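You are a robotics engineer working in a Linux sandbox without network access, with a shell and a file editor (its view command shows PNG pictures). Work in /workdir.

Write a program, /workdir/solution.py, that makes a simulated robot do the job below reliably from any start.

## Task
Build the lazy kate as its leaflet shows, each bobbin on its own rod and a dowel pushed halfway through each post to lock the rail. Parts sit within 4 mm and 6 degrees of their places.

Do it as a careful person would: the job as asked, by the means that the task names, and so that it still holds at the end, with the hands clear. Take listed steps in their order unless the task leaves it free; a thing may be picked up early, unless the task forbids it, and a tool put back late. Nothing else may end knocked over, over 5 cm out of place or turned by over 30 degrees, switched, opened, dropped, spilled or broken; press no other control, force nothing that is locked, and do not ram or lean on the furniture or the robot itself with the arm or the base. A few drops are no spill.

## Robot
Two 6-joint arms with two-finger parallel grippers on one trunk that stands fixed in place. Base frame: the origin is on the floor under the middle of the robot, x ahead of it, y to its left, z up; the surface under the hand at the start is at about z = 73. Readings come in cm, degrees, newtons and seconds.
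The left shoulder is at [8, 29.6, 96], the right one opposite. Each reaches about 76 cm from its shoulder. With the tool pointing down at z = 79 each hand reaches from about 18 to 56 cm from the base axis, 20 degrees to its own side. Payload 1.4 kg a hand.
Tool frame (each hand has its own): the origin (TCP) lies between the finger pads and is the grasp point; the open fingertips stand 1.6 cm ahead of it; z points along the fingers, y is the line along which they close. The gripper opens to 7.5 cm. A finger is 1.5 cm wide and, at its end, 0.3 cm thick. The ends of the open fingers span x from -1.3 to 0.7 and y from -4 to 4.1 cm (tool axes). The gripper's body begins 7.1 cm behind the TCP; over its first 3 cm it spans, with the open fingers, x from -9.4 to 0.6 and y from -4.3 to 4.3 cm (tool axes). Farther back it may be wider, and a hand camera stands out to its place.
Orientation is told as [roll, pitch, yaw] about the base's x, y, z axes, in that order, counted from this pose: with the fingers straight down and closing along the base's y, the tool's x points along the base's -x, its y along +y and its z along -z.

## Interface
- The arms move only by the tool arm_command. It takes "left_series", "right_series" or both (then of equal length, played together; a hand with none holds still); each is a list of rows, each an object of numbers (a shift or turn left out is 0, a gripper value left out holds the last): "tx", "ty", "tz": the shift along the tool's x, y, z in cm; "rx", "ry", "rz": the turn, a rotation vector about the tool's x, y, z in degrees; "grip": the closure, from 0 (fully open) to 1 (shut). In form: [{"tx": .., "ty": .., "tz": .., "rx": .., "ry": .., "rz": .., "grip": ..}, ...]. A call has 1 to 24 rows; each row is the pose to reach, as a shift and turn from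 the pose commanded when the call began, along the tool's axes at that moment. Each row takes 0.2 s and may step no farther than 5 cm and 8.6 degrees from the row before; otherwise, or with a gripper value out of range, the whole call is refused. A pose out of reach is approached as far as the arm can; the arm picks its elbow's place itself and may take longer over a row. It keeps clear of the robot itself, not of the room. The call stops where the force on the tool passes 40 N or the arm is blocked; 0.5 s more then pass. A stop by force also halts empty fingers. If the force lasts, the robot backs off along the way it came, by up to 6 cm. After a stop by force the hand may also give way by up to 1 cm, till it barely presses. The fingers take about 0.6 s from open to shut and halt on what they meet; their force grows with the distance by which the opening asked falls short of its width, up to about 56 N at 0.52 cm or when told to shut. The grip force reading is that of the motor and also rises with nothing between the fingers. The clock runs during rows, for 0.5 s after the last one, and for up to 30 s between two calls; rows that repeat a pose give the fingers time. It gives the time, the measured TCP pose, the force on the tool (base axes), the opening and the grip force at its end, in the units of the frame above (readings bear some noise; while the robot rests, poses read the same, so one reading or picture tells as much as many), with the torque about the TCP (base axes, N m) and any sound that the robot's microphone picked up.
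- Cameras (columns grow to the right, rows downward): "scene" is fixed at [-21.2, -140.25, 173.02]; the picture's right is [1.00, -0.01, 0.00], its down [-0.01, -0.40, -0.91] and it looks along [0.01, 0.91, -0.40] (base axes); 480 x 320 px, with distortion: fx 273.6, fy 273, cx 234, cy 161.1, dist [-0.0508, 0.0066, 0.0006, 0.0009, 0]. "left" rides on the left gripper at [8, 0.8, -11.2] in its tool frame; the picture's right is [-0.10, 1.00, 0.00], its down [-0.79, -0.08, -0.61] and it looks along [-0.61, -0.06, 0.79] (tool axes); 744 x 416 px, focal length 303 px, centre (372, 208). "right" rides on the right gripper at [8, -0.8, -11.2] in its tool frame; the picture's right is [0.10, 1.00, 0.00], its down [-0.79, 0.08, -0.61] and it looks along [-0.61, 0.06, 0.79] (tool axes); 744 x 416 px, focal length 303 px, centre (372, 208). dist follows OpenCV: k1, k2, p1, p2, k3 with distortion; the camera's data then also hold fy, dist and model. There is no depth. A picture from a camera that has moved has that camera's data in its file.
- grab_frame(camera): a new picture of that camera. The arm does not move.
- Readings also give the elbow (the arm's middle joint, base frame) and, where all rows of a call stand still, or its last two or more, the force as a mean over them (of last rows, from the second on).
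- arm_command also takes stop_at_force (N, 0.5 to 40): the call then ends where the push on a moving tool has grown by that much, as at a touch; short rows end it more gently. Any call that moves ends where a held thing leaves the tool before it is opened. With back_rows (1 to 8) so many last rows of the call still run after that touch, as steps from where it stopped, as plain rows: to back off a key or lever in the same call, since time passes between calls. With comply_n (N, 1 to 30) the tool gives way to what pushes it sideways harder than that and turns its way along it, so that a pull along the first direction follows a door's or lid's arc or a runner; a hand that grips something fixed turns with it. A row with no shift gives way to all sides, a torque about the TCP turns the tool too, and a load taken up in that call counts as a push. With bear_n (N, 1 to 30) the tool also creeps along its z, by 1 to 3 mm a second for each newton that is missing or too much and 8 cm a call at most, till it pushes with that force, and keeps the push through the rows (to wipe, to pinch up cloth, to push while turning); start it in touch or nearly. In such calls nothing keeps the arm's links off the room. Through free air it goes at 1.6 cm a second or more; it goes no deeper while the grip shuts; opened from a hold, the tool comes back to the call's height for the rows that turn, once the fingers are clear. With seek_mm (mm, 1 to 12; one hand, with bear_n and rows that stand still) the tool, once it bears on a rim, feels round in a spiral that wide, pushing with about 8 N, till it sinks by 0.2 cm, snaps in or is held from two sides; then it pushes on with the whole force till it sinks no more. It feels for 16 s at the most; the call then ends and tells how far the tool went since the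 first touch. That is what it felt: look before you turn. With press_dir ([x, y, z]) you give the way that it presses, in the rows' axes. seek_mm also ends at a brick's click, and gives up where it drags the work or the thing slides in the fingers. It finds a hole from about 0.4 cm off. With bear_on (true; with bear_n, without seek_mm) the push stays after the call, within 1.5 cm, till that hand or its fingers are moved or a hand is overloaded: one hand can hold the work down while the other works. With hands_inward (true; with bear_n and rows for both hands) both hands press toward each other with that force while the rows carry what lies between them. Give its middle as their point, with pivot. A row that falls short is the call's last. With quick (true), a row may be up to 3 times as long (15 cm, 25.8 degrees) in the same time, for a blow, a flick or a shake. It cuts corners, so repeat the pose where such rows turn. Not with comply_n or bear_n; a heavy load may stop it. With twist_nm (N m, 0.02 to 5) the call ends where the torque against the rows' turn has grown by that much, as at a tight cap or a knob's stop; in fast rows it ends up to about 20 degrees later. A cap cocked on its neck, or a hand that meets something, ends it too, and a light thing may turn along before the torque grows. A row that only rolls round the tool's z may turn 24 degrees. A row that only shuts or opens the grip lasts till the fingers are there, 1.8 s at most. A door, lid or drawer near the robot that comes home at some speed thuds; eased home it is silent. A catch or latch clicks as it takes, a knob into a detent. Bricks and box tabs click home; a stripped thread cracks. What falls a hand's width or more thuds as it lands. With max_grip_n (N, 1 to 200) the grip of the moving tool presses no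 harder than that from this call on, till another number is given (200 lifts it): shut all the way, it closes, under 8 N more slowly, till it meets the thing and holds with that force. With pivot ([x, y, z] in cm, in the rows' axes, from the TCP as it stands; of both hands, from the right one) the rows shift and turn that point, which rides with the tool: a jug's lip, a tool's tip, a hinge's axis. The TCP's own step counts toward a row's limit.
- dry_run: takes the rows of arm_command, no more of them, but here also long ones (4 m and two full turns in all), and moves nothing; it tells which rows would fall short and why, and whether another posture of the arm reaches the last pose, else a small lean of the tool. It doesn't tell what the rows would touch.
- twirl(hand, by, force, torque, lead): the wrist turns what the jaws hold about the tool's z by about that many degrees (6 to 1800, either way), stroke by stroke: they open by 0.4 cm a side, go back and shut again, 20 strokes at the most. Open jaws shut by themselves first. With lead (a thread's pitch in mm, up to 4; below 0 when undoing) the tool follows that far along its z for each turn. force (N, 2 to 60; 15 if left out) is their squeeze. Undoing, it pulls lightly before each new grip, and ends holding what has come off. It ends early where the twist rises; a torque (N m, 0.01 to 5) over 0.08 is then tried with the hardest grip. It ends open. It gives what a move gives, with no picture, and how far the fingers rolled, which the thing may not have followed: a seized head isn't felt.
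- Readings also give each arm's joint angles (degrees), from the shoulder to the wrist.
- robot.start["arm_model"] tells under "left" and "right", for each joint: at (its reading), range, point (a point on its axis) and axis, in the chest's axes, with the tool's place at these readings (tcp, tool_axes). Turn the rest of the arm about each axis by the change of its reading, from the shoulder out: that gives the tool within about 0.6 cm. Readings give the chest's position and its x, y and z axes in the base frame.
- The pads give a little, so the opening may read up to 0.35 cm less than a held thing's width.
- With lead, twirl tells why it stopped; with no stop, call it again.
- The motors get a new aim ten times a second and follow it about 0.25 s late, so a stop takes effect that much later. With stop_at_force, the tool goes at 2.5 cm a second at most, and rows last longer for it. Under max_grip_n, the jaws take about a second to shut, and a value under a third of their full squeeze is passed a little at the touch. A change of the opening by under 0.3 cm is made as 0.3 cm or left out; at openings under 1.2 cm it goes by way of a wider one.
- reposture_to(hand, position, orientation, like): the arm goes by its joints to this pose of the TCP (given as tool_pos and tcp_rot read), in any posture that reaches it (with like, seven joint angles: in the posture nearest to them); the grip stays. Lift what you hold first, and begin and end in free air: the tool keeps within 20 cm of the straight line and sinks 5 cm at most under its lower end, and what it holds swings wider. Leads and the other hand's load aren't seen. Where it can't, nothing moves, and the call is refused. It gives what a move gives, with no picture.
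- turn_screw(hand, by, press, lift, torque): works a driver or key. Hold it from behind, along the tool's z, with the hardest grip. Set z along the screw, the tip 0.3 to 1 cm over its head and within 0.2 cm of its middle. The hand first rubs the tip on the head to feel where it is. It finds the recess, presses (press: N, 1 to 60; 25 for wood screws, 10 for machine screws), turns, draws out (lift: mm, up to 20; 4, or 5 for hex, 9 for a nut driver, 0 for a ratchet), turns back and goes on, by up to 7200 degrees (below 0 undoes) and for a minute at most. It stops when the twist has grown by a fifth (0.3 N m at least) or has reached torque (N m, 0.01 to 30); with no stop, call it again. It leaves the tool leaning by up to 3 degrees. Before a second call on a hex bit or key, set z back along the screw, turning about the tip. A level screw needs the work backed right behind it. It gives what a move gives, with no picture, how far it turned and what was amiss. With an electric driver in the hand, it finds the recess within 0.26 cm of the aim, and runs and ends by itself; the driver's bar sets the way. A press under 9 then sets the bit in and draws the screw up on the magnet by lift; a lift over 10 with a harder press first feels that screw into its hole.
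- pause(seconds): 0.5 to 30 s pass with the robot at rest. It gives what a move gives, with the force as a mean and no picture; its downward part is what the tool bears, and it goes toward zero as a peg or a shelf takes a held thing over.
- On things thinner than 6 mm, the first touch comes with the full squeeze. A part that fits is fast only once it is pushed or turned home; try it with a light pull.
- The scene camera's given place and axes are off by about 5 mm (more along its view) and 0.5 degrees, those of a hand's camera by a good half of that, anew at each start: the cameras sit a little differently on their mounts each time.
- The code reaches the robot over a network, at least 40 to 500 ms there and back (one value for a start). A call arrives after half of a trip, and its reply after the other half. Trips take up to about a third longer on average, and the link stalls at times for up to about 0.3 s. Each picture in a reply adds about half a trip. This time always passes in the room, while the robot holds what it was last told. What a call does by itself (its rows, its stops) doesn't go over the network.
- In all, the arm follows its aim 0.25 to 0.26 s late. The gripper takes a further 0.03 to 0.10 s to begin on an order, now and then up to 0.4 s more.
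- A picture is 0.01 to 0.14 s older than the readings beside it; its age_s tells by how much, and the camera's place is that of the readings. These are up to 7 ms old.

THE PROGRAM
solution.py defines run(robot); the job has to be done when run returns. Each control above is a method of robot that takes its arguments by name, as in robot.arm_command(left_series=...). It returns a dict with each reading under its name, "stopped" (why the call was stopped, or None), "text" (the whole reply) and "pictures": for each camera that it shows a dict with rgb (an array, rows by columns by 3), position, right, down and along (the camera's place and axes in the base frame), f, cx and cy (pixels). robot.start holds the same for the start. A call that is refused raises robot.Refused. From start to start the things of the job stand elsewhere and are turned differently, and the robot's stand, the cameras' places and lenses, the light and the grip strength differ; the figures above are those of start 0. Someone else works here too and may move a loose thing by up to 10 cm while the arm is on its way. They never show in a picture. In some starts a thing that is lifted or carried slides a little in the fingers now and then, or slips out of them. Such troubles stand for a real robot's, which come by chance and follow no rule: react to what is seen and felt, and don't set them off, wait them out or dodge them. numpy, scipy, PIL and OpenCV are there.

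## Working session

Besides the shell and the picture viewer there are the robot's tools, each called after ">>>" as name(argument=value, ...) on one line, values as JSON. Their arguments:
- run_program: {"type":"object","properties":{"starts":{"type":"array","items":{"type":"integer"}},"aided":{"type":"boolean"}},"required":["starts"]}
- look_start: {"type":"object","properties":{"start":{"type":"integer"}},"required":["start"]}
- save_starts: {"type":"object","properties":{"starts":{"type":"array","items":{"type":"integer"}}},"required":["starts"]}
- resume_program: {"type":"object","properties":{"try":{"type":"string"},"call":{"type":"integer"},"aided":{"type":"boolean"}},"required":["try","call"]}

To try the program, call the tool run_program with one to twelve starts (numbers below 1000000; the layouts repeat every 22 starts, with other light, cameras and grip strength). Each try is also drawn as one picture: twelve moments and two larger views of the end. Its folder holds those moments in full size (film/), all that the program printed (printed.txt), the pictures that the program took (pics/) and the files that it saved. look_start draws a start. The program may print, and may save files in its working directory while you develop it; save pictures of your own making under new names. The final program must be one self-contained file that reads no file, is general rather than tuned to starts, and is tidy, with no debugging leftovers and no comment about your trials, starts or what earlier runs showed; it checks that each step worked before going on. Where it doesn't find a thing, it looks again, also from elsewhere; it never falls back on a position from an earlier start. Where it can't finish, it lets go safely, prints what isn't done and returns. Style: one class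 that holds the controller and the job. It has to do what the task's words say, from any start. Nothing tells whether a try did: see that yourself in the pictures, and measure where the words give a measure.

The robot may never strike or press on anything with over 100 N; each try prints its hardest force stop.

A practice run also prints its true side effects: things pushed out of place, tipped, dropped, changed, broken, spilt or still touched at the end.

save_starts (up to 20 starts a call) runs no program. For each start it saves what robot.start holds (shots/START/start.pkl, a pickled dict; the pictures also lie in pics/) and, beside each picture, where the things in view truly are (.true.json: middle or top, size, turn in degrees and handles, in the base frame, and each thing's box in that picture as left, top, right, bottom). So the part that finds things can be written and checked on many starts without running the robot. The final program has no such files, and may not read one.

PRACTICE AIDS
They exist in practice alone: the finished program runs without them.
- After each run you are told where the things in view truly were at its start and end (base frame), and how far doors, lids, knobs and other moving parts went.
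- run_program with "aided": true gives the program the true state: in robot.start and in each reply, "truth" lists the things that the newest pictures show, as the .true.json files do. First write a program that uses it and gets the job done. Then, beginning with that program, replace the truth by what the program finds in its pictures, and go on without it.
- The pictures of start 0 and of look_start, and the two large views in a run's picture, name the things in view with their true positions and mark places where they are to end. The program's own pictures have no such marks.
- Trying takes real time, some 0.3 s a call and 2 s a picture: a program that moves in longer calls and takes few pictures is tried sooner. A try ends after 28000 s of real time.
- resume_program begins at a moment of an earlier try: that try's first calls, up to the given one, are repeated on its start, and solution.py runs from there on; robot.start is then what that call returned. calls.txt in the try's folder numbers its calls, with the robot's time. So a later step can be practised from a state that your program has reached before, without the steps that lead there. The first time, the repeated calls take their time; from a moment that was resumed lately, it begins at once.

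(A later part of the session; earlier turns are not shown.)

>>> run_program(starts=[1,4,5,7,8,9,11,13,14,15,16,17], aided=true)

```text
start 1: the program ran to its end; ended at 987 s after 649 calls; force stops 0; side effects: none; picture: runs/024_start1/film.png
truly, at the start (base frame, cm): steel bobbin rod middle [56.5, 40.0, 81.4], turned -90.0 degrees; leather brake washer middle [36.5, 41.0, 74.9], turned -90.0 degrees; red plying bobbin middle [29.1, -38.8, 78.9], turned 120.0 degrees; steel bobbin rod middle [56.5, 33.5, 81.4], turned -90.0 degrees; leather brake washer middle [36.5, 33.5, 74.9], turned -90.0 degrees; yellow plying bobbin middle [64.8, -25.1, 78.9], turned 23.0 degrees; steel bobbin rod middle [56.5, 27.0, 81.4], turned -90.0 degrees; leather brake washer middle [36.5, 26.0, 74.9], turned -90.0 degrees; blue plying bobbin middle [58.6, -8.7, 78.9], turned -38.0 degrees; end post middle [46.5, 38.0, 82.3], turned -90.0 degrees; locking dowel middle [34.0, -21.0, 75.4], turned -90.0 degrees; end post middle [46.5, 29.0, 82.3], turned -90.0 degrees; locking dowel middle [34.0, -27.0, 75.4], turned -90.0 degrees; top rail middle [35.2, 6.0, 74.9], turned -101.0 degrees; wooden yarn guide middle [56.5, -34.0, 78.3], turned -90.0 degrees; black tension peg middle [60.1, -37.8, 76.2], turned -129.0 degrees
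truly, at the end (base frame, cm): steel bobbin rod middle [47.8, 10.0, 81.9], turned -89.0 degrees; red plying bobbin middle [47.8, 10.1, 81.8], turned -168.0 degrees; steel bobbin rod middle [47.8, 3.1, 81.9], turned -121.0 degrees; yellow plying bobbin middle [47.8, 3.1, 81.8], turned 79.0 degrees; steel bobbin rod middle [47.8, -4.0, 81.9], turned -136.0 degrees; blue plying bobbin middle [47.8, -3.9, 81.8], turned -8.0 degrees; end post middle [47.8, 15.8, 82.7], turned -90.0 degrees; locking dowel middle [47.8, -9.8, 89.1], turned -89.0 degrees; end post middle [47.7, -9.8, 82.7], turned -90.0 degrees; locking dowel middle [47.8, 15.9, 89.1], turned -90.0 degrees; top rail middle [47.8, 3.1, 88.1], turned -90.0 degrees; wooden yarn guide middle [42.9, -0.5, 78.9], turned -89.0 degrees; black tension peg middle [43.0, 13.0, 77.0], turned -157.0 degrees; lazy kate base middle [46.6, 3.0, 75.1], turned -90.0 degrees
The lazy kate is built.
calls 649 real 991 cpu 112

start 4: the program ran to its end; ended at 941 s after 636 calls; force stops 0; side effects: none; picture: runs/024_start4/film.png
truly, at the start (base frame, cm): steel bobbin rod middle [51.5, 45.0, 81.4], turned -90.0 degrees; leather brake washer middle [31.5, 46.0, 74.9], turned -90.0 degrees; red plying bobbin middle [60.0, -24.0, 78.9], turned 136.0 degrees; steel bobbin rod middle [51.5, 38.5, 81.4], turned -90.0 degrees; leather brake washer middle [31.5, 38.5, 74.9], turned -90.0 degrees; yellow plying bobbin middle [41.1, -32.2, 78.9], turned 87.0 degrees; steel bobbin rod middle [51.5, 32.0, 81.4], turned -90.0 degrees; leather brake washer middle [31.5, 31.0, 74.9], turned -90.0 degrees; blue plying bobbin middle [49.3, -16.2, 78.9], turned 136.0 degrees; end post middle [41.5, 43.0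, 82.3], turned -90.0 degrees; locking dowel middle [29.0, -16.0, 75.4], turned -90.0 degrees; end post middle [41.5, 34.0, 82.3], turned -90.0 degrees; locking dowel middle [29.0, -22.0, 75.4], turned -90.0 degrees; top rail middle [23.2, 8.7, 74.5], turned 93.0 degrees; wooden yarn guide middle [51.5, -29.0, 78.3], turned -90.0 degrees; black tension peg middle [59.1, -33.8, 76.2], turned -47.0 degrees
truly, at the end (base frame, cm): steel bobbin rod middle [42.8, 15.0, 81.9], turned -88.0 degrees; leather brake washer middle [42.8, 14.9, 76.5], turned 165.0 degrees; red plying bobbin middle [42.8, 15.0, 81.8], turned -162.0 degrees; steel bobbin rod middle [42.8, 8.0, 81.9], turned -135.0 degrees; yellow plying bobbin middle [42.8, 8.1, 81.8], turned 145.0 degrees; steel bobbin rod middle [42.8, 1.0, 81.9], turned -135.0 degrees; blue plying bobbin middle [42.8, 1.1, 81.8], turned -164.0 degrees; end post middle [42.8, 20.8, 82.7], turned -90.0 degrees; locking dowel middle [42.9, -4.8, 89.1], turned -89.0 degrees; end post middle [42.7, -4.8, 82.7], turned -90.0 degrees; locking dowel middle [42.9, 20.8, 89.1], turned -91.0 degrees; top rail middle [42.7, 8.1, 88.1], turned 90.0 degrees; wooden yarn guide middle [37.9, 4.6, 78.9], turned -88.0 degrees; black tension peg middle [38.0, 18.0, 77.0], turned -49.0 degrees; lazy kate base middle [41.6, 8.0, 75.1], turned -90.0 degrees; blue work board middle [50.5, 8.0, 74.9], turned -90.0 degrees
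The lazy kate is built.
calls 636 real 949 cpu 112

start 5: the program ran to its end; ended at 1071 s after 650 calls; force stops 0; side effects: none; picture: runs/024_start5/film.png
truly, at the start (base frame, cm): steel bobbin rod middle [56.5, 35.0, 81.4], turned -90.0 degrees; leather brake washer middle [36.5, 36.0, 74.9], turned -90.0 degrees; red plying bobbin middle [48.6, -53.1, 75.7], turned 174.0 degrees; steel bobbin rod middle [56.5, 28.5, 81.4], turned -90.0 degrees; leather brake washer middle [36.5, 28.5, 74.9], turned -90.0 degrees; yellow plying bobbin middle [62.6, -40.5, 78.9], turned 1.0 degrees; steel bobbin rod middle [56.5, 22.0, 81.4], turned -90.0 degrees; leather brake washer middle [36.5, 21.0, 74.9], turned -90.0 degrees; blue plying bobbin middle [59.0, -12.7, 78.9], turned -14.0 degrees; end post middle [46.5, 33.0, 82.3], turned -90.0 degrees; locking dowel middle [34.0, -26.0, 75.4], turned -90.0 degrees; end post middle [46.5, 24.0, 82.3], turned -90.0 degrees; locking dowel middle [34.0, -32.0, 75.4], turned -90.0 degrees; top rail middle [29.9, -6.4, 74.9], turned -100.0 degrees; wooden yarn guide middle [56.5, -39.0, 78.3], turned -90.0 degrees; black tension peg middle [66.1, -32.3, 76.2], turned -3.0 degrees
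truly, at the end (base frame, cm): steel bobbin rod middle [47.7, 4.9, 81.9], turned -75.0 degrees; red plying bobbin middle [47.8, 5.0, 81.8], turned -151.0 degrees; steel bobbin rod middle [47.8, -2.0, 81.9], turned -134.0 degrees; yellow plying bobbin middle [47.8, -2.0, 81.8], turned 48.0 degrees; steel bobbin rod middle [47.8, -9.1, 81.9], turned -124.0 degrees; blue plying bobbin middle [47.8, -9.1, 81.8], turned 7.0 degrees; end post middle [47.7, 10.7, 82.7], turned -90.0 degrees; locking dowel middle [47.9, -14.9, 89.1], turned -90.0 degrees; end post middle [47.8, -14.8, 82.7], turned -90.0 degrees; locking dowel middle [47.7, 10.8, 89.1], turned -90.0 degrees; top rail middle [47.8, -2.0, 88.1], turned -90.0 degrees; wooden yarn guide middle [42.9, -5.5, 78.9], turned -89.0 degrees; black tension peg middle [43.0, 8.0, 77.0], turned 9.0 degrees
The lazy kate is built.
calls 650 real 1032 cpu 110

start 7: the program ran to its end; ended at 1490 s after 818 calls; force stops 0; side effects: none; picture: runs/024_start7/film.png
truly, at the start (base frame, cm): steel bobbin rod middle [56.5, 40.0, 81.4], turned -90.0 degrees; leather brake washer middle [36.5, 41.0, 74.9], turned -90.0 degrees; red plying bobbin middle [50.3, -36.4, 78.9], turned 42.0 degrees; steel bobbin rod middle [56.5, 33.5, 81.4], turned -90.0 degrees; leather brake washer middle [36.5, 33.5, 74.9], turned -90.0 degrees; yellow plying bobbin middle [30.4, -36.0, 78.9], turned -107.0 degrees; steel bobbin rod middle [56.5, 27.0, 81.4], turned -90.0 degrees; leather brake washer middle [36.5, 26.0, 74.9], turned -90.0 degrees; blue plying bobbin middle [48.0, -22.8, 78.9], turned -113.0 degrees; end post middle [46.5, 38.0, 82.3], turned -90.0 degrees; locking dowel middle [34.0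, -21.0, 75.4], turned -90.0 degrees; end post middle [46.5, 29.0, 82.3], turned -90.0 degrees; locking dowel middle [34.0, -27.0, 75.4], turned -90.0 degrees; top rail middle [32.5, 3.0, 75.3], turned -90.0 degrees; wooden yarn guide middle [56.5, -34.0, 78.3], turned -90.0 degrees; black tension peg middle [56.8, -29.5, 76.2], turned -155.0 degrees
truly, at the end (base frame, cm): steel bobbin rod middle [47.7, 10.0, 81.9], turned -88.0 degrees; red plying bobbin middle [47.7, 10.0, 81.8], turned 85.0 degrees; steel bobbin rod middle [47.7, 3.0, 81.9], turned -121.0 degrees; yellow plying bobbin middle [47.7, 3.0, 81.8], turned -66.0 degrees; steel bobbin rod middle [47.7, -4.0, 81.9], turned -126.0 degrees; blue plying bobbin middle [47.7, -4.0, 81.8], turned -53.0 degrees; end post middle [55.3, 15.2, 75.1], turned 176.0 degrees; locking dowel middle [47.6, -9.8, 89.1], turned -91.0 degrees; end post middle [47.7, -9.8, 82.7], turned -90.0 degrees; locking dowel middle [47.8, 27.0, 74.3], turned 90.0 degrees; top rail middle [47.8, 3.0, 87.7], turned -90.0 degrees; wooden yarn guide middle [56.5, -34.0, 78.3], turned -90.0 degrees; black tension peg middle [56.8, -29.5, 76.2], turned -155.0 degrees
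Stopped because no hand can get at the dowel. Not fitted: dowel, peg, guide
calls 818 real 1151 cpu 150

start 8: the program ran to its end; ended at 1023 s after 681 calls; force stops 0; side effects: none; picture: runs/024_start8/film.png
truly, at the start (base frame, cm): steel bobbin rod middle [56.5, 30.0, 81.4], turned -90.0 degrees; leather brake washer middle [36.5, 31.0, 74.9], turned -90.0 degrees; red plying bobbin middle [55.2, -58.8, 75.7], turned 5.0 degrees; steel bobbin rod middle [56.5, 23.5, 81.4], turned -90.0 degrees; leather brake washer middle [36.5, 23.5, 74.9], turned -90.0 degrees; yellow plying bobbin middle [60.1, -17.8, 78.9], turned 84.0 degrees; steel bobbin rod middle [56.5, 17.0, 81.4], turned -90.0 degrees; leather brake washer middle [36.5, 16.0, 74.9], turned -90.0 degrees; blue plying bobbin middle [46.6, -29.2, 78.9], turned -80.0 degrees; end post middle [46.5, 28.0, 82.3], turned -90.0 degrees; locking dowel middle [34.0, -31.0, 75.4], turned -90.0 degrees; end post middle [46.5, 19.0, 82.3], turned -90.0 degrees; locking dowel middle [34.0, -37.0, 75.4], turned -90.0 degrees; top rail middle [34.1, -11.7, 75.1], turned 77.0 degrees; wooden yarn guide middle [56.5, -44.0, 78.3], turned -90.0 degrees; black tension peg middle [57.5, -25.0, 76.2], turned -56.0 degrees
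truly, at the end (base frame, cm): steel bobbin rod middle [47.8, -0.1, 81.9], turned -76.0 degrees; red plying bobbin middle [47.8, -0.1, 81.8], turned 43.0 degrees; steel bobbin rod middle [47.7, -7.0, 81.9], turned -134.0 degrees; leather brake washer middle [47.7, -7.0, 76.5], turned -149.0 degrees; yellow plying bobbin middle [47.8, -7.0, 81.8], turned 81.0 degrees; steel bobbin rod middle [47.7, -14.1, 81.9], turned -124.0 degrees; leather brake washer middle [47.7, -14.1, 76.5], turned -179.0 degrees; blue plying bobbin middle [47.8, -14.1, 81.8], turned -1.0 degrees; end post middle [47.7, 5.8, 82.7], turned -90.0 degrees; locking dowel middle [47.6, -19.9, 89.1], turned -90.0 degrees; end post middle [47.7, -19.8, 82.7], turned -89.0 degrees; locking dowel middle [47.7, 5.8, 89.1], turned -91.0 degrees; top rail middle [47.7, -7.0, 88.1], turned 90.0 degrees; wooden yarn guide middle [42.8, -10.5, 78.9], turned -90.0 degrees; black tension peg middle [43.1, 3.0, 77.0], turned -70.0 degrees; lazy kate base middle [46.5, -7.0, 75.1], turned -90.0 degrees
The lazy kate is built.
calls 681 real 1055 cpu 116

start 9: the program ran to its end; ended at 1189 s after 643 calls; force stops 0; side effects: none; picture: runs/024_start9/film.png
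truly, at the start (base frame, cm): steel bobbin rod middle [51.5, 40.0, 81.4], turned -90.0 degrees; leather brake washer middle [31.5, 41.0, 74.9], turned -90.0 degrees; red plying bobbin middle [43.2, -31.1, 78.9], turned 170.0 degrees; steel bobbin rod middle [51.5, 33.5, 81.4], turned -90.0 degrees; leather brake washer middle [31.5, 33.5, 74.9], turned -90.0 degrees; yellow plying bobbin middle [61.0, -23.2, 78.9], turned 142.0 degrees; steel bobbin rod middle [51.5, 27.0, 81.4], turned -90.0 degrees; leather brake washer middle [31.5, 26.0, 74.9], turned -90.0 degrees; blue plying bobbin middle [24.1, -34.3, 78.9], turned -25.0 degrees; end post middle [41.5, 38.0, 82.3], turned -90.0 degrees; locking dowel middle [29.0, -21.0, 75.4], turned -90.0 degrees; end post middle [41.5, 29.0, 82.3], turned -90.0 degrees; locking dowel middle [29.0, -27.0, 75.4], turned -90.0 degrees; top rail middle [26.6, 6.4, 75.3], turned 90.0 degrees; wooden yarn guide middle [51.5, -34.0, 78.3], turned -90.0 degrees; black tension peg middle [32.1, -3.2, 76.2], turned 124.0 degrees
truly, at the end (base frame, cm): steel bobbin rod middle [42.7, 9.9, 81.9], turned -89.0 degrees; leather brake washer middle [42.7, 10.0, 76.5], turned 168.0 degrees; red plying bobbin middle [42.7, 10.0, 81.8], turned -130.0 degrees; steel bobbin rod middle [42.8, 3.0, 81.9], turned -120.0 degrees; leather brake washer middle [42.8, 2.9, 76.5], turned -133.0 degrees; yellow plying bobbin middle [42.8, 3.0, 81.8], turned -180.0 degrees; steel bobbin rod middle [42.8, -4.1, 81.9], turned -133.0 degrees; leather brake washer middle [42.7, -4.0, 76.5], turned -119.0 degrees; blue plying bobbin middle [42.8, -4.1, 81.8], turned -24.0 degrees; end post middle [42.8, 15.7, 82.7], turned -91.0 degrees; locking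 dowel middle [43.0, -9.8, 89.1], turned -91.0 degrees; end post middle [42.8, -9.9, 82.7], turned -91.0 degrees; locking dowel middle [42.9, 15.7, 89.1], turned -90.0 degrees; top rail middle [42.8, 3.0, 88.1], turned 90.0 degrees; wooden yarn guide middle [37.9, -0.5, 78.9], turned -89.0 degrees; black tension peg middle [38.1, 13.0, 77.0], turned -176.0 degrees
The lazy kate is built.
calls 643 real 1047 cpu 112

start 11: the program ran to its end; ended at 806 s after 556 calls; force stops 0; side effects: none; picture: runs/024_start11/film.png
truly, at the start (base frame, cm): leather brake washer middle [36.5, 46.0, 74.9], turned -90.0 degrees; red plying bobbin middle [53.1, -22.3, 78.9], turned 120.0 degrees; steel bobbin rod middle [56.5, 38.5, 81.4], turned -90.0 degrees; leather brake washer middle [36.5, 38.5, 74.9], turned -90.0 degrees; yellow plying bobbin middle [57.5, 5.5, 78.9], turned 128.0 degrees; steel bobbin rod middle [56.5, 32.0, 81.4], turned -90.0 degrees; leather brake washer middle [36.5, 31.0, 74.9], turned -90.0 degrees; blue plying bobbin middle [65.2, -24.6, 78.9], turned -66.0 degrees; end post middle [46.5, 43.0, 82.3], turned -90.0 degrees; locking dowel middle [34.0, -16.0, 75.4], turned -90.0 degrees; end post middle [46.5, 34.0, 82.3], turned -90.0 degrees; locking dowel middle [34.0, -22.0, 75.4], turned -90.0 degrees; top rail middle [41.3, -11.3, 74.5], turned -177.0 degrees; wooden yarn guide middle [56.5, -29.0, 78.3], turned -90.0 degrees; black tension peg middle [37.2, -4.0, 76.2], turned 66.0 degrees; lazy kate base middle [46.5, 8.0, 75.1], turned -90.0 degrees
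truly, at the end (base frame, cm): steel bobbin rod middle [47.7, 15.0, 81.9], turned -104.0 degrees; leather brake washer middle [44.7, 37.2, 75.2], turned -132.0 degrees; red plying bobbin middle [53.1, -22.3, 78.9], turned 120.0 degrees; steel bobbin rod middle [47.7, 8.0, 81.9], turned -134.0 degrees; leather brake washer middle [47.8, 14.9, 76.5], turned -89.0 degrees; yellow plying bobbin middle [47.7, 8.0, 81.3], turned 101.0 degrees; steel bobbin rod middle [47.9, 1.0, 81.9], turned -121.0 degrees; leather brake washer middle [47.8, 1.0, 76.5], turned -178.0 degrees; blue plying bobbin middle [65.2, -24.6, 78.9], turned -66.0 degrees; end post middle [47.7, 20.8, 82.7], turned -89.0 degrees; locking dowel middle [34.0, -16.0, 75.4], turned -90.0 degrees; end post middle [47.7, -4.9, 82.7], turned -89.0 degrees; locking dowel middle [34.0, -22.0, 75.4], turned -90.0 degrees; top rail middle [41.3, -11.3, 74.5], turned -177.0 degrees; wooden yarn guide middle [56.5, -29.0, 78.3], turned -90.0 degrees; black tension peg middle [37.2, -4.0, 76.2], turned 66.0 degrees
Stopped because the yellow bobbin does not sit right. Not fitted: yellow bobbin, blue bobbin, red bobbin, rail, dowel, dowel, peg, guide
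calls 556 real 788 cpu 104

start 13: the program ran to its end; ended at 1380 s after 869 calls; force stops 1, the hardest at 47 N; side effects: none; picture: runs/024_start13/film.png
truly, at the start (base frame, cm): steel bobbin rod middle [56.5, 40.0, 81.4], turned -90.0 degrees; leather brake washer middle [36.5, 41.0, 74.9], turned -90.0 degrees; red plying bobbin middle [44.0, -33.0, 78.9], turned -94.0 degrees; steel bobbin rod middle [56.5, 33.5, 81.4], turned -90.0 degrees; leather brake washer middle [36.5, 33.5, 74.9], turned -90.0 degrees; yellow plying bobbin middle [34.1, -47.5, 75.7], turned -12.0 degrees; steel bobbin rod middle [56.5, 27.0, 81.4], turned -90.0 degrees; leather brake washer middle [36.5, 26.0, 74.9], turned -90.0 degrees; blue plying bobbin middle [63.1, -35.9, 78.9], turned -88.0 degrees; end post middle [46.5, 38.0, 82.3], turned -90.0 degrees; locking dowel middle [34.0, -21.0, 75.4], turned -90.0 degrees; end post middle [46.5, 29.0, 82.3], turned -90.0 degrees; locking dowel middle [34.0, -27.0, 75.4], turned -90.0 degrees; top rail middle [32.5, 3.0, 75.3], turned -90.0 degrees; wooden yarn guide middle [56.5, -34.0, 78.3], turned -90.0 degrees; black tension peg middle [27.5, -19.1, 76.2], turned -44.0 degrees
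truly, at the end (base frame, cm): steel bobbin rod middle [47.8, 10.0, 81.9], turned -101.0 degrees; red plying bobbin middle [47.8, 10.0, 81.8], turned -32.0 degrees; steel bobbin rod middle [47.8, 3.0, 81.9], turned -124.0 degrees; leather brake washer middle [47.7, 2.9, 76.5], turned -151.0 degrees; yellow plying bobbin middle [47.8, 3.0, 81.8], turned 178.0 degrees; steel bobbin rod middle [47.8, -4.0, 81.9], turned -124.0 degrees; leather brake washer middle [47.7, -4.0, 76.5], turned -136.0 degrees; blue plying bobbin middle [47.8, -4.0, 81.8], turned -8.0 degrees; end post middle [47.8, 15.8, 82.7], turned -90.0 degrees; locking dowel middle [47.7, -9.8, 89.1], turned -91.0 degrees; end post middle [47.8, -9.8, 82.7], turned -90.0 degrees; locking dowel middle [48.0, 15.8, 89.1], turned -90.0 degrees; top rail middle [47.8, 2.9, 88.1], turned -90.0 degrees; wooden yarn guide middle [42.9, -0.5, 78.9], turned -90.0 degrees; black tension peg middle [43.1, 12.9, 77.0], turned 11.0 degrees
The lazy kate is built.
calls 869 real 1219 cpu 137

start 14: the program ran to its end; ended at 1075 s after 704 calls; force stops 0; side effects: none; picture: runs/024_start14/film.png
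truly, at the start (base frame, cm): steel bobbin rod middle [51.5, 30.0, 81.4], turned -90.0 degrees; leather brake washer middle [31.5, 31.0, 74.9], turned -90.0 degrees; red plying bobbin middle [39.7, -46.7, 78.9], turned -23.0 degrees; steel bobbin rod middle [51.5, 23.5, 81.4], turned -90.0 degrees; leather brake washer middle [31.5, 23.5, 74.9], turned -90.0 degrees; yellow plying bobbin middle [43.9, -31.7, 78.9], turned -123.0 degrees; steel bobbin rod middle [51.5, 17.0, 81.4], turned -90.0 degrees; leather brake washer middle [31.5, 16.0, 74.9], turned -90.0 degrees; blue plying bobbin middle [23.4, -42.3, 78.9], turned 179.0 degrees; end post middle [41.5, 28.0, 82.3], turned -90.0 degrees; locking dowel middle [29.0, -31.0, 75.4], turned -90.0 degrees; end post middle [41.5, 19.0, 82.3], turned -90.0 degrees; locking dowel middle [29.0, -37.0, 75.4], turned -90.0 degrees; top rail middle [27.5, -7.0, 75.3], turned -90.0 degrees; wooden yarn guide middle [51.5, -44.0, 78.3], turned -90.0 degrees; black tension peg middle [58.2, -43.5, 76.2], turned 167.0 degrees
truly, at the end (base frame, cm): steel bobbin rod middle [42.7, 0.0, 81.9], turned -78.0 degrees; red plying bobbin middle [42.8, 0.0, 81.8], turned 60.0 degrees; steel bobbin rod middle [42.7, -7.0, 81.9], turned -137.0 degrees; yellow plying bobbin middle [42.8, -7.0, 81.8], turned -85.0 degrees; steel bobbin rod middle [42.7, -14.0, 81.9], turned -125.0 degrees; blue plying bobbin middle [42.7, -13.9, 81.8], turned -49.0 degrees; end post middle [42.8, 5.7, 82.7], turned -91.0 degrees; locking dowel middle [42.8, -19.8, 89.1], turned -91.0 degrees; end post middle [42.7, -19.8, 82.7], turned -91.0 degrees; locking dowel middle [43.0, 5.8, 89.1], turned -91.0 degrees; top rail middle [42.7, -7.1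, 88.1], turned -90.0 degrees; wooden yarn guide middle [37.8, -10.5, 78.9], turned -86.0 degrees; black tension peg middle [38.1, 3.0, 77.0], turned -99.0 degrees; lazy kate base middle [41.5, -7.0, 75.1], turned -90.0 degrees
The lazy kate is built.
calls 704 real 1076 cpu 125

start 15: the program ran to its end; ended at 973 s after 698 calls; force stops 0; side effects: none; picture: runs/024_start15/film.png
truly, at the start (base frame, cm): steel bobbin rod middle [56.5, 35.0, 81.4], turned -90.0 degrees; leather brake washer middle [36.5, 36.0, 74.9], turned -90.0 degrees; red plying bobbin middle [58.4, -29.8, 78.9], turned 9.0 degrees; steel bobbin rod middle [56.5, 28.5, 81.4], turned -90.0 degrees; leather brake washer middle [36.5, 28.5, 74.9], turned -90.0 degrees; yellow plying bobbin middle [59.8, -17.1, 78.9], turned 80.0 degrees; steel bobbin rod middle [56.5, 22.0, 81.4], turned -90.0 degrees; leather brake washer middle [36.5, 21.0, 74.9], turned -90.0 degrees; blue plying bobbin middle [50.5, -28.8, 78.9], turned -2.0 degrees; end post middle [46.5, 33.0, 82.3], turned -90.0 degrees; locking dowel middle [34.0, -26.0, 75.4], turned -90.0 degrees; end post middle [46.5, 24.0, 82.3], turned -90.0 degrees; locking dowel middle [34.0, -32.0, 75.4], turned -90.0 degrees; top rail middle [29.3, -6.2, 74.9], turned -91.0 degrees; wooden yarn guide middle [56.5, -39.0, 78.3], turned -90.0 degrees; black tension peg middle [32.5, -36.7, 76.2], turned 16.0 degrees
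truly, at the end (base frame, cm): steel bobbin rod middle [47.8, 5.0, 81.9], turned -76.0 degrees; red plying bobbin middle [47.8, 5.0, 81.8], turned 70.0 degrees; steel bobbin rod middle [47.8, -2.0, 81.9], turned -122.0 degrees; yellow plying bobbin middle [47.8, -2.0, 81.8], turned 92.0 degrees; steel bobbin rod middle [47.8, -9.1, 81.9], turned -124.0 degrees; blue plying bobbin middle [47.8, -9.0, 81.8], turned 16.0 degrees; end post middle [47.7, 10.8, 82.7], turned -91.0 degrees; locking dowel middle [47.5, -14.9, 89.1], turned -90.0 degrees; end post middle [47.8, -14.8, 82.7], turned -90.0 degrees; locking dowel middle [47.8, 10.7, 89.1], turned -88.0 degrees; top rail middle [47.8, -2.0, 88.1], turned -90.0 degrees; wooden yarn guide middle [42.8, -5.5, 78.9], turned -89.0 degrees; black tension peg middle [43.1, 8.0, 77.0], turned 91.0 degrees
The lazy kate is built.
calls 698 real 1020 cpu 121

start 16: the program ran to its end; ended at 1208 s after 662 calls; force stops 0; side effects: none; picture: runs/024_start16/film.png
truly, at the start (base frame, cm): leather brake washer middle [36.5, 36.0, 74.9], turned -90.0 degrees; red plying bobbin middle [29.4, -39.4, 78.9], turned -36.0 degrees; steel bobbin rod middle [56.5, 28.5, 81.4], turned -90.0 degrees; leather brake washer middle [36.5, 28.5, 74.9], turned -90.0 degrees; yellow plying bobbin middle [44.2, -30.0, 78.9], turned 166.0 degrees; steel bobbin rod middle [56.5, 22.0, 81.4], turned -90.0 degrees; leather brake washer middle [36.5, 21.0, 74.9], turned -90.0 degrees; blue plying bobbin middle [46.8, -54.0, 75.7], turned 0.0 degrees; end post middle [46.5, 33.0, 82.3], turned -90.0 degrees; locking dowel middle [34.0, -26.0, 75.4], turned -90.0 degrees; end post middle [46.5, 24.0, 82.3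], turned -90.0 degrees; locking dowel middle [34.0, -32.0, 75.4], turned -90.0 degrees; top rail middle [32.5, -2.0, 75.3], turned -90.0 degrees; wooden yarn guide middle [56.5, -39.0, 78.3], turned -90.0 degrees; black tension peg middle [58.7, -43.8, 76.2], turned -86.0 degrees; lazy kate base middle [46.5, -2.0, 75.1], turned -90.0 degrees
truly, at the end (base frame, cm): steel bobbin rod middle [47.8, 5.0, 81.9], turned -76.0 degrees; leather brake washer middle [47.7, 5.0, 76.5], turned 179.0 degrees; red plying bobbin middle [47.8, 5.0, 81.8], turned 102.0 degrees; steel bobbin rod middle [47.7, -2.0, 81.9], turned -121.0 degrees; leather brake washer middle [47.7, -2.0, 76.5], turned -134.0 degrees; yellow plying bobbin middle [47.8, -1.9, 81.8], turned 155.0 degrees; steel bobbin rod middle [47.7, -8.9, 81.9], turned -124.0 degrees; leather brake washer middle [47.7, -8.9, 76.5], turned -180.0 degrees; blue plying bobbin middle [47.8, -8.9, 81.8], turned -126.0 degrees; end post middle [47.8, 10.8, 82.7], turned -90.0 degrees; locking dowel middle [47.4, -14.8, 89.1], turned -91.0 degrees; end post middle [47.7, -14.8, 82.7], turned -90.0 degrees; locking dowel middle [47.8, 10.8, 89.1], turned -90.0 degrees; top rail middle [47.7, -2.0, 88.1], turned -90.0 degrees; wooden yarn guide middle [42.9, -5.4, 78.9], turned -89.0 degrees; black tension peg middle [43.1, 8.1, 77.0], turned -70.0 degrees
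The lazy kate is built.
calls 662 real 1086 cpu 115

start 17: the program ran to its end; ended at 1000 s after 680 calls; force stops 1, the hardest at 40 N; side effects: none; picture: runs/024_start17/film.png
truly, at the start (base frame, cm): steel bobbin rod middle [51.5, 45.0, 81.4], turned -90.0 degrees; leather brake washer middle [31.5, 46.0, 74.9], turned -90.0 degrees; red plying bobbin middle [44.7, -26.0, 78.9], turned 45.0 degrees; steel bobbin rod middle [51.5, 38.5, 81.4], turned -90.0 degrees; leather brake washer middle [31.5, 38.5, 74.9], turned -90.0 degrees; yellow plying bobbin middle [52.9, -14.8, 78.9], turned 176.0 degrees; steel bobbin rod middle [51.5, 32.0, 81.4], turned -90.0 degrees; leather brake washer middle [31.5, 31.0, 74.9], turned -90.0 degrees; blue plying bobbin middle [61.3, -24.1, 78.9], turned -36.0 degrees; end post middle [41.5, 43.0, 82.3], turned -90.0 degrees; locking dowel middle [29.0, -16.0, 75.4], turned -90.0 degrees; end post middle [41.5, 34.0, 82.3], turned -90.0 degrees; locking dowel middle [29.0, -22.0, 75.4], turned -90.0 degrees; top rail middle [27.6, 4.2, 75.1], turned -111.0 degrees; wooden yarn guide middle [51.5, -29.0, 78.3], turned -90.0 degrees; black tension peg middle [33.0, -50.5, 74.1], turned -12.0 degrees
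truly, at the end (base frame, cm): steel bobbin rod middle [42.8, 15.0, 81.9], turned -104.0 degrees; red plying bobbin middle [42.8, 15.1, 81.8], turned 74.0 degrees; steel bobbin rod middle [42.8, 8.0, 81.9], turned -135.0 degrees; yellow plying bobbin middle [42.8, 8.1, 81.8], turned -165.0 degrees; steel bobbin rod middle [42.8, 1.1, 81.9], turned -131.0 degrees; blue plying bobbin middle [42.8, 1.1, 81.8], turned 36.0 degrees; end post middle [42.8, 20.9, 82.7], turned -90.0 degrees; locking dowel middle [43.0, -4.8, 89.1], turned -90.0 degrees; end post middle [42.8, -4.8, 82.7], turned -90.0 degrees; locking dowel middle [43.0, 20.8, 89.1], turned -90.0 degrees; top rail middle [42.7, 8.1, 88.1], turned -90.0 degrees; wooden yarn guide middle [37.9, 4.5, 78.9], turned -89.0 degrees; black tension peg middle [38.0, 18.0, 77.0], turned 40.0 degrees; lazy kate base middle [41.6, 8.1, 75.1], turned -90.0 degrees; blue work board middle [50.5, 8.0, 74.9], turned -90.0 degrees
The lazy kate is built.
calls 680 real 1036 cpu 122
```

```bash
cd /workdir && awk '/STEP washer/{c++} c==2' runs/024_start11/notes.txt | grep -vE "anchor|route" | cut -c1-220 | head -90
```

```text
[220] STEP washer ck_220.pkl t=342.3 cpu=39
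[222] sight rod True 0.78 120 [-0.03 -0.04 -0.02 -0.28 -0.19 -0.01] 
[222] SURVEY 2 [-0.02  0.05  0.  ] est [ 1.17 -0.04  7.98] true [1.2 0.  8. ] tilt 0
[223] t=349.1 left n=20  tool=[-0.01 -0.62 18.84] F=[-4.8, 2.8, -1.3] gap=4.91 
[224] sight rod True 0.71 211 [-0.03 -0.03 -0.02  0.03 -0.13  0.  ] 
[224] SURVEY 3 [-0.    0.01  0.  ] est [ 1.17 -0.03  7.98] true [1.2 0.  8. ] tilt 0
[224] PLAN washer left 7.2 grip [-0.35 -0.61  0.96] toolz [ 0.35  0.61 -0.71] drop 3 stop None
[225] t=353.7 left n=16  tool=[-12.29  26.4    5.5 ] F=[-2.0, 1.6, 1.2] gap=4.91 
[226] t=354.8 left n=1 {'max_grip_n': 200} tool=[-12.26  26.51   5.56] F=[0.0, 0.1, 0.4] gap=5.9 
[227] sight washer True 0.83 66 [ 0.05  0.1  -0.05 -0.1   0.04 -0.  ] 
[228] t=356.8 left n=5  tool=[-11.26  28.48   3.51] F=[-0.2, -0.5, 1.8] gap=5.9 
[229] sight washer True 0.81 64 [ 0.03  0.06 -0.02 -0.18  0.13  0.  ] 
[230] t=359.0 left n=6 {'stop_at_force': 15} tool=[-10.28  29.98   1.6 ] F=[-1.5, -0.1, 1.9] gap=5.9 
[230] miss [-0.06  0.02 -0.13]
[231] t=361.2 left n=1 {'max_grip_n': 20} tool=[-10.13  29.94   1.6 ] F=[-2.0, 0.1, 1.6] gap=4.03 
[232] t=363.1 left n=6  tool=[-10.19  29.94   4.53] F=[-0.4, -0.8, -2.0] gap=4.03 
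[233] held own washer True 1.0 37 [-0.    0.12  0.05  0.97  0.18  0.3 ]
[233] PLAN washer left 3.2 grip [-0.31 -0.56  0.76] toolz [ 0.36  0.61 -0.71] drop 3 stop None
[234] t=368.5 left n=21  tool=[ 0.62  0.46 18.76] F=[-3.8, 1.5, -0.3] gap=4.03 
[235] t=371.0 right n=9  tool=[  9.62 -17.09  19.45] F=[-5.3, 0.0, 0.0] gap=7.49 
[237] held own washer True 1.0 38 [ 0.15 -0.08 -0.04 -0.34  0.57 -0.21]
[237] held witness washer None 0.7 10 [-0.04  0.01 -0.01  0.33  0.14 -0.  ]
[237] steady rod 0.91 141 [ 0.07 -0.01 -0.02  0.08  0.06 -0.01]
[237] OFF height=15.70 aside=0.27 angle=1.36 rise=0.00 est [ 1.2   0.22 18.31] true [ 1.2  0.2 18.3] tilt 1 | host est [ 1.23 -0.03  7.96] true [1.2 0.  8. ] tilt 0 doubt [-0.    0.01  0.  ]
[238] t=374.5 left n=9 {'stop_at_force': 15} tool=[ 0.69 -0.03 18.14] F=[0.2, 0.8, 1.1] gap=4.03 
[240] held own washer True 1.0 38 [ 0.13 -0.05 -0.03 -0.23 -0.09 -0.09]
[240] held witness washer None 1.0 6 [-0.03  0.02 -0.02  0.15  0.1   0.04]
[240] steady rod 0.9 144 [ 0.01 -0.03 -0.    0.04  0.04 -0.01]
[240] OFF height=15.05 aside=0.16 angle=0.32 rise=0.00 est [ 1.29 -0.22 17.66] true [ 1.3 -0.2 17.6] tilt 1 | host est [ 1.23 -0.05  7.96] true [1.2 0.  8. ] tilt 0 doubt [-0.    0.01  0.  ]
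[241] t=377.9 left n=9 {'stop_at_force': 15} tool=[ 0.62  0.17 16.7 ] F=[-1.4, 0.2, 0.9] gap=4.03 
[243] held own washer True 0.92 38 [ 0.16 -0.04 -0.04 -0.04 -0.3   0.02]
[243] held witness washer None 0.45 11 [ 0.13 -0.03  0.01 -0.03 -0.27  0.  ]
[243] steady rod 0.89 156 [ 0.02  0.01  0.01 -0.01  0.07  0.  ]
[243] OFF height=13.59 aside=0.08 angle=0.29 rise=0.00 est [ 1.2  -0.   16.21] true [ 1.2  0.  16.2] tilt 1 | host est [ 1.25 -0.05  7.97] true [1.2 0.  8. ] tilt 0 doubt [-0.    0.01  0.  ]
[243] ERR [ 0.06  0.05 -0.  ]
[244] t=382.2 left n=14 {'stop_at_force': 12} tool=[ 0.64  0.19 15.23] F=[0.5, 0.3, 2.0] gap=4.03 
[246] held own washer True 1.0 34 [ 0.19 -0.07 -0.04 -0.07 -0.4  -0.1 ]
[246] held witness washer None 0.62 8 [ 0.07 -0.02 -0.03 -0.09 -0.01 -0.01]
[246] sight rod True 0.87 157 [ 0.04 -0.04 -0.    0.21  0.08 -0.  ] 
[246] OFF height=12.07 aside=0.05 angle=0.31 rise=0.00 est [ 1.29 -0.04 14.72] true [ 1.2  0.  14.7] tilt 1 | host est [ 1.24 -0.04  8.  ] true [1.2 0.  8. ] tilt 0 doubt [-0.03  0.01  0.  ]
[247] t=387.7 left n=17 {'stop_at_force': 12} tool=[0.63 0.19 6.19] F=[0.0, -0.5, 1.1] gap=3.95 
[249] held own washer True 1.0 32 [-0.01 -0.06 -0.06  0.21 -0.61 -0.44]
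[249] held witness washer None 0.92 13 [-0.11  0.04  0.03 -0.22 -0.02  0.06]
[249] sight rod True 0.73 78 [ 0.05 -0.09 -0.    0.38  0.53  0.01] 
[249] OFF height=2.97 aside=0.03 angle=0.50 rise=0.00 est [ 1.22 -0.1   5.62] true [1.1 0.  5.6] tilt 1 | host est [ 1.25 -0.09  8.  ] true [1.2 0.  8. ] tilt 0 doubt [-0.34  0.12  0.  ]
[250] t=389.7 left n=1 {'max_grip_n': 200} tool=[0.64 0.08 6.12] F=[-0.7, 0.8, 0.9] gap=4.73 
[251] t=392.0 left n=8  tool=[-2.68  0.94  9.52] F=[2.0, -1.3, -1.3] gap=4.73 
[253] seated washer [(1.0, 60, -0.06), (1.0, 60, -0.06), (1.0, 60, -0.08)]
[253] sight rod True 0.84 185 [ 0.03 -0.05  0.    0.2   0.11 -0.  ] 
[253] CONFIRM washer True height=-0.06 aside=0.09 angle=0.98 rise=0.00 est [ 1.28 -0.1   2.59] true [1.2 0.  2.6] tilt 0 axial 0.05
```

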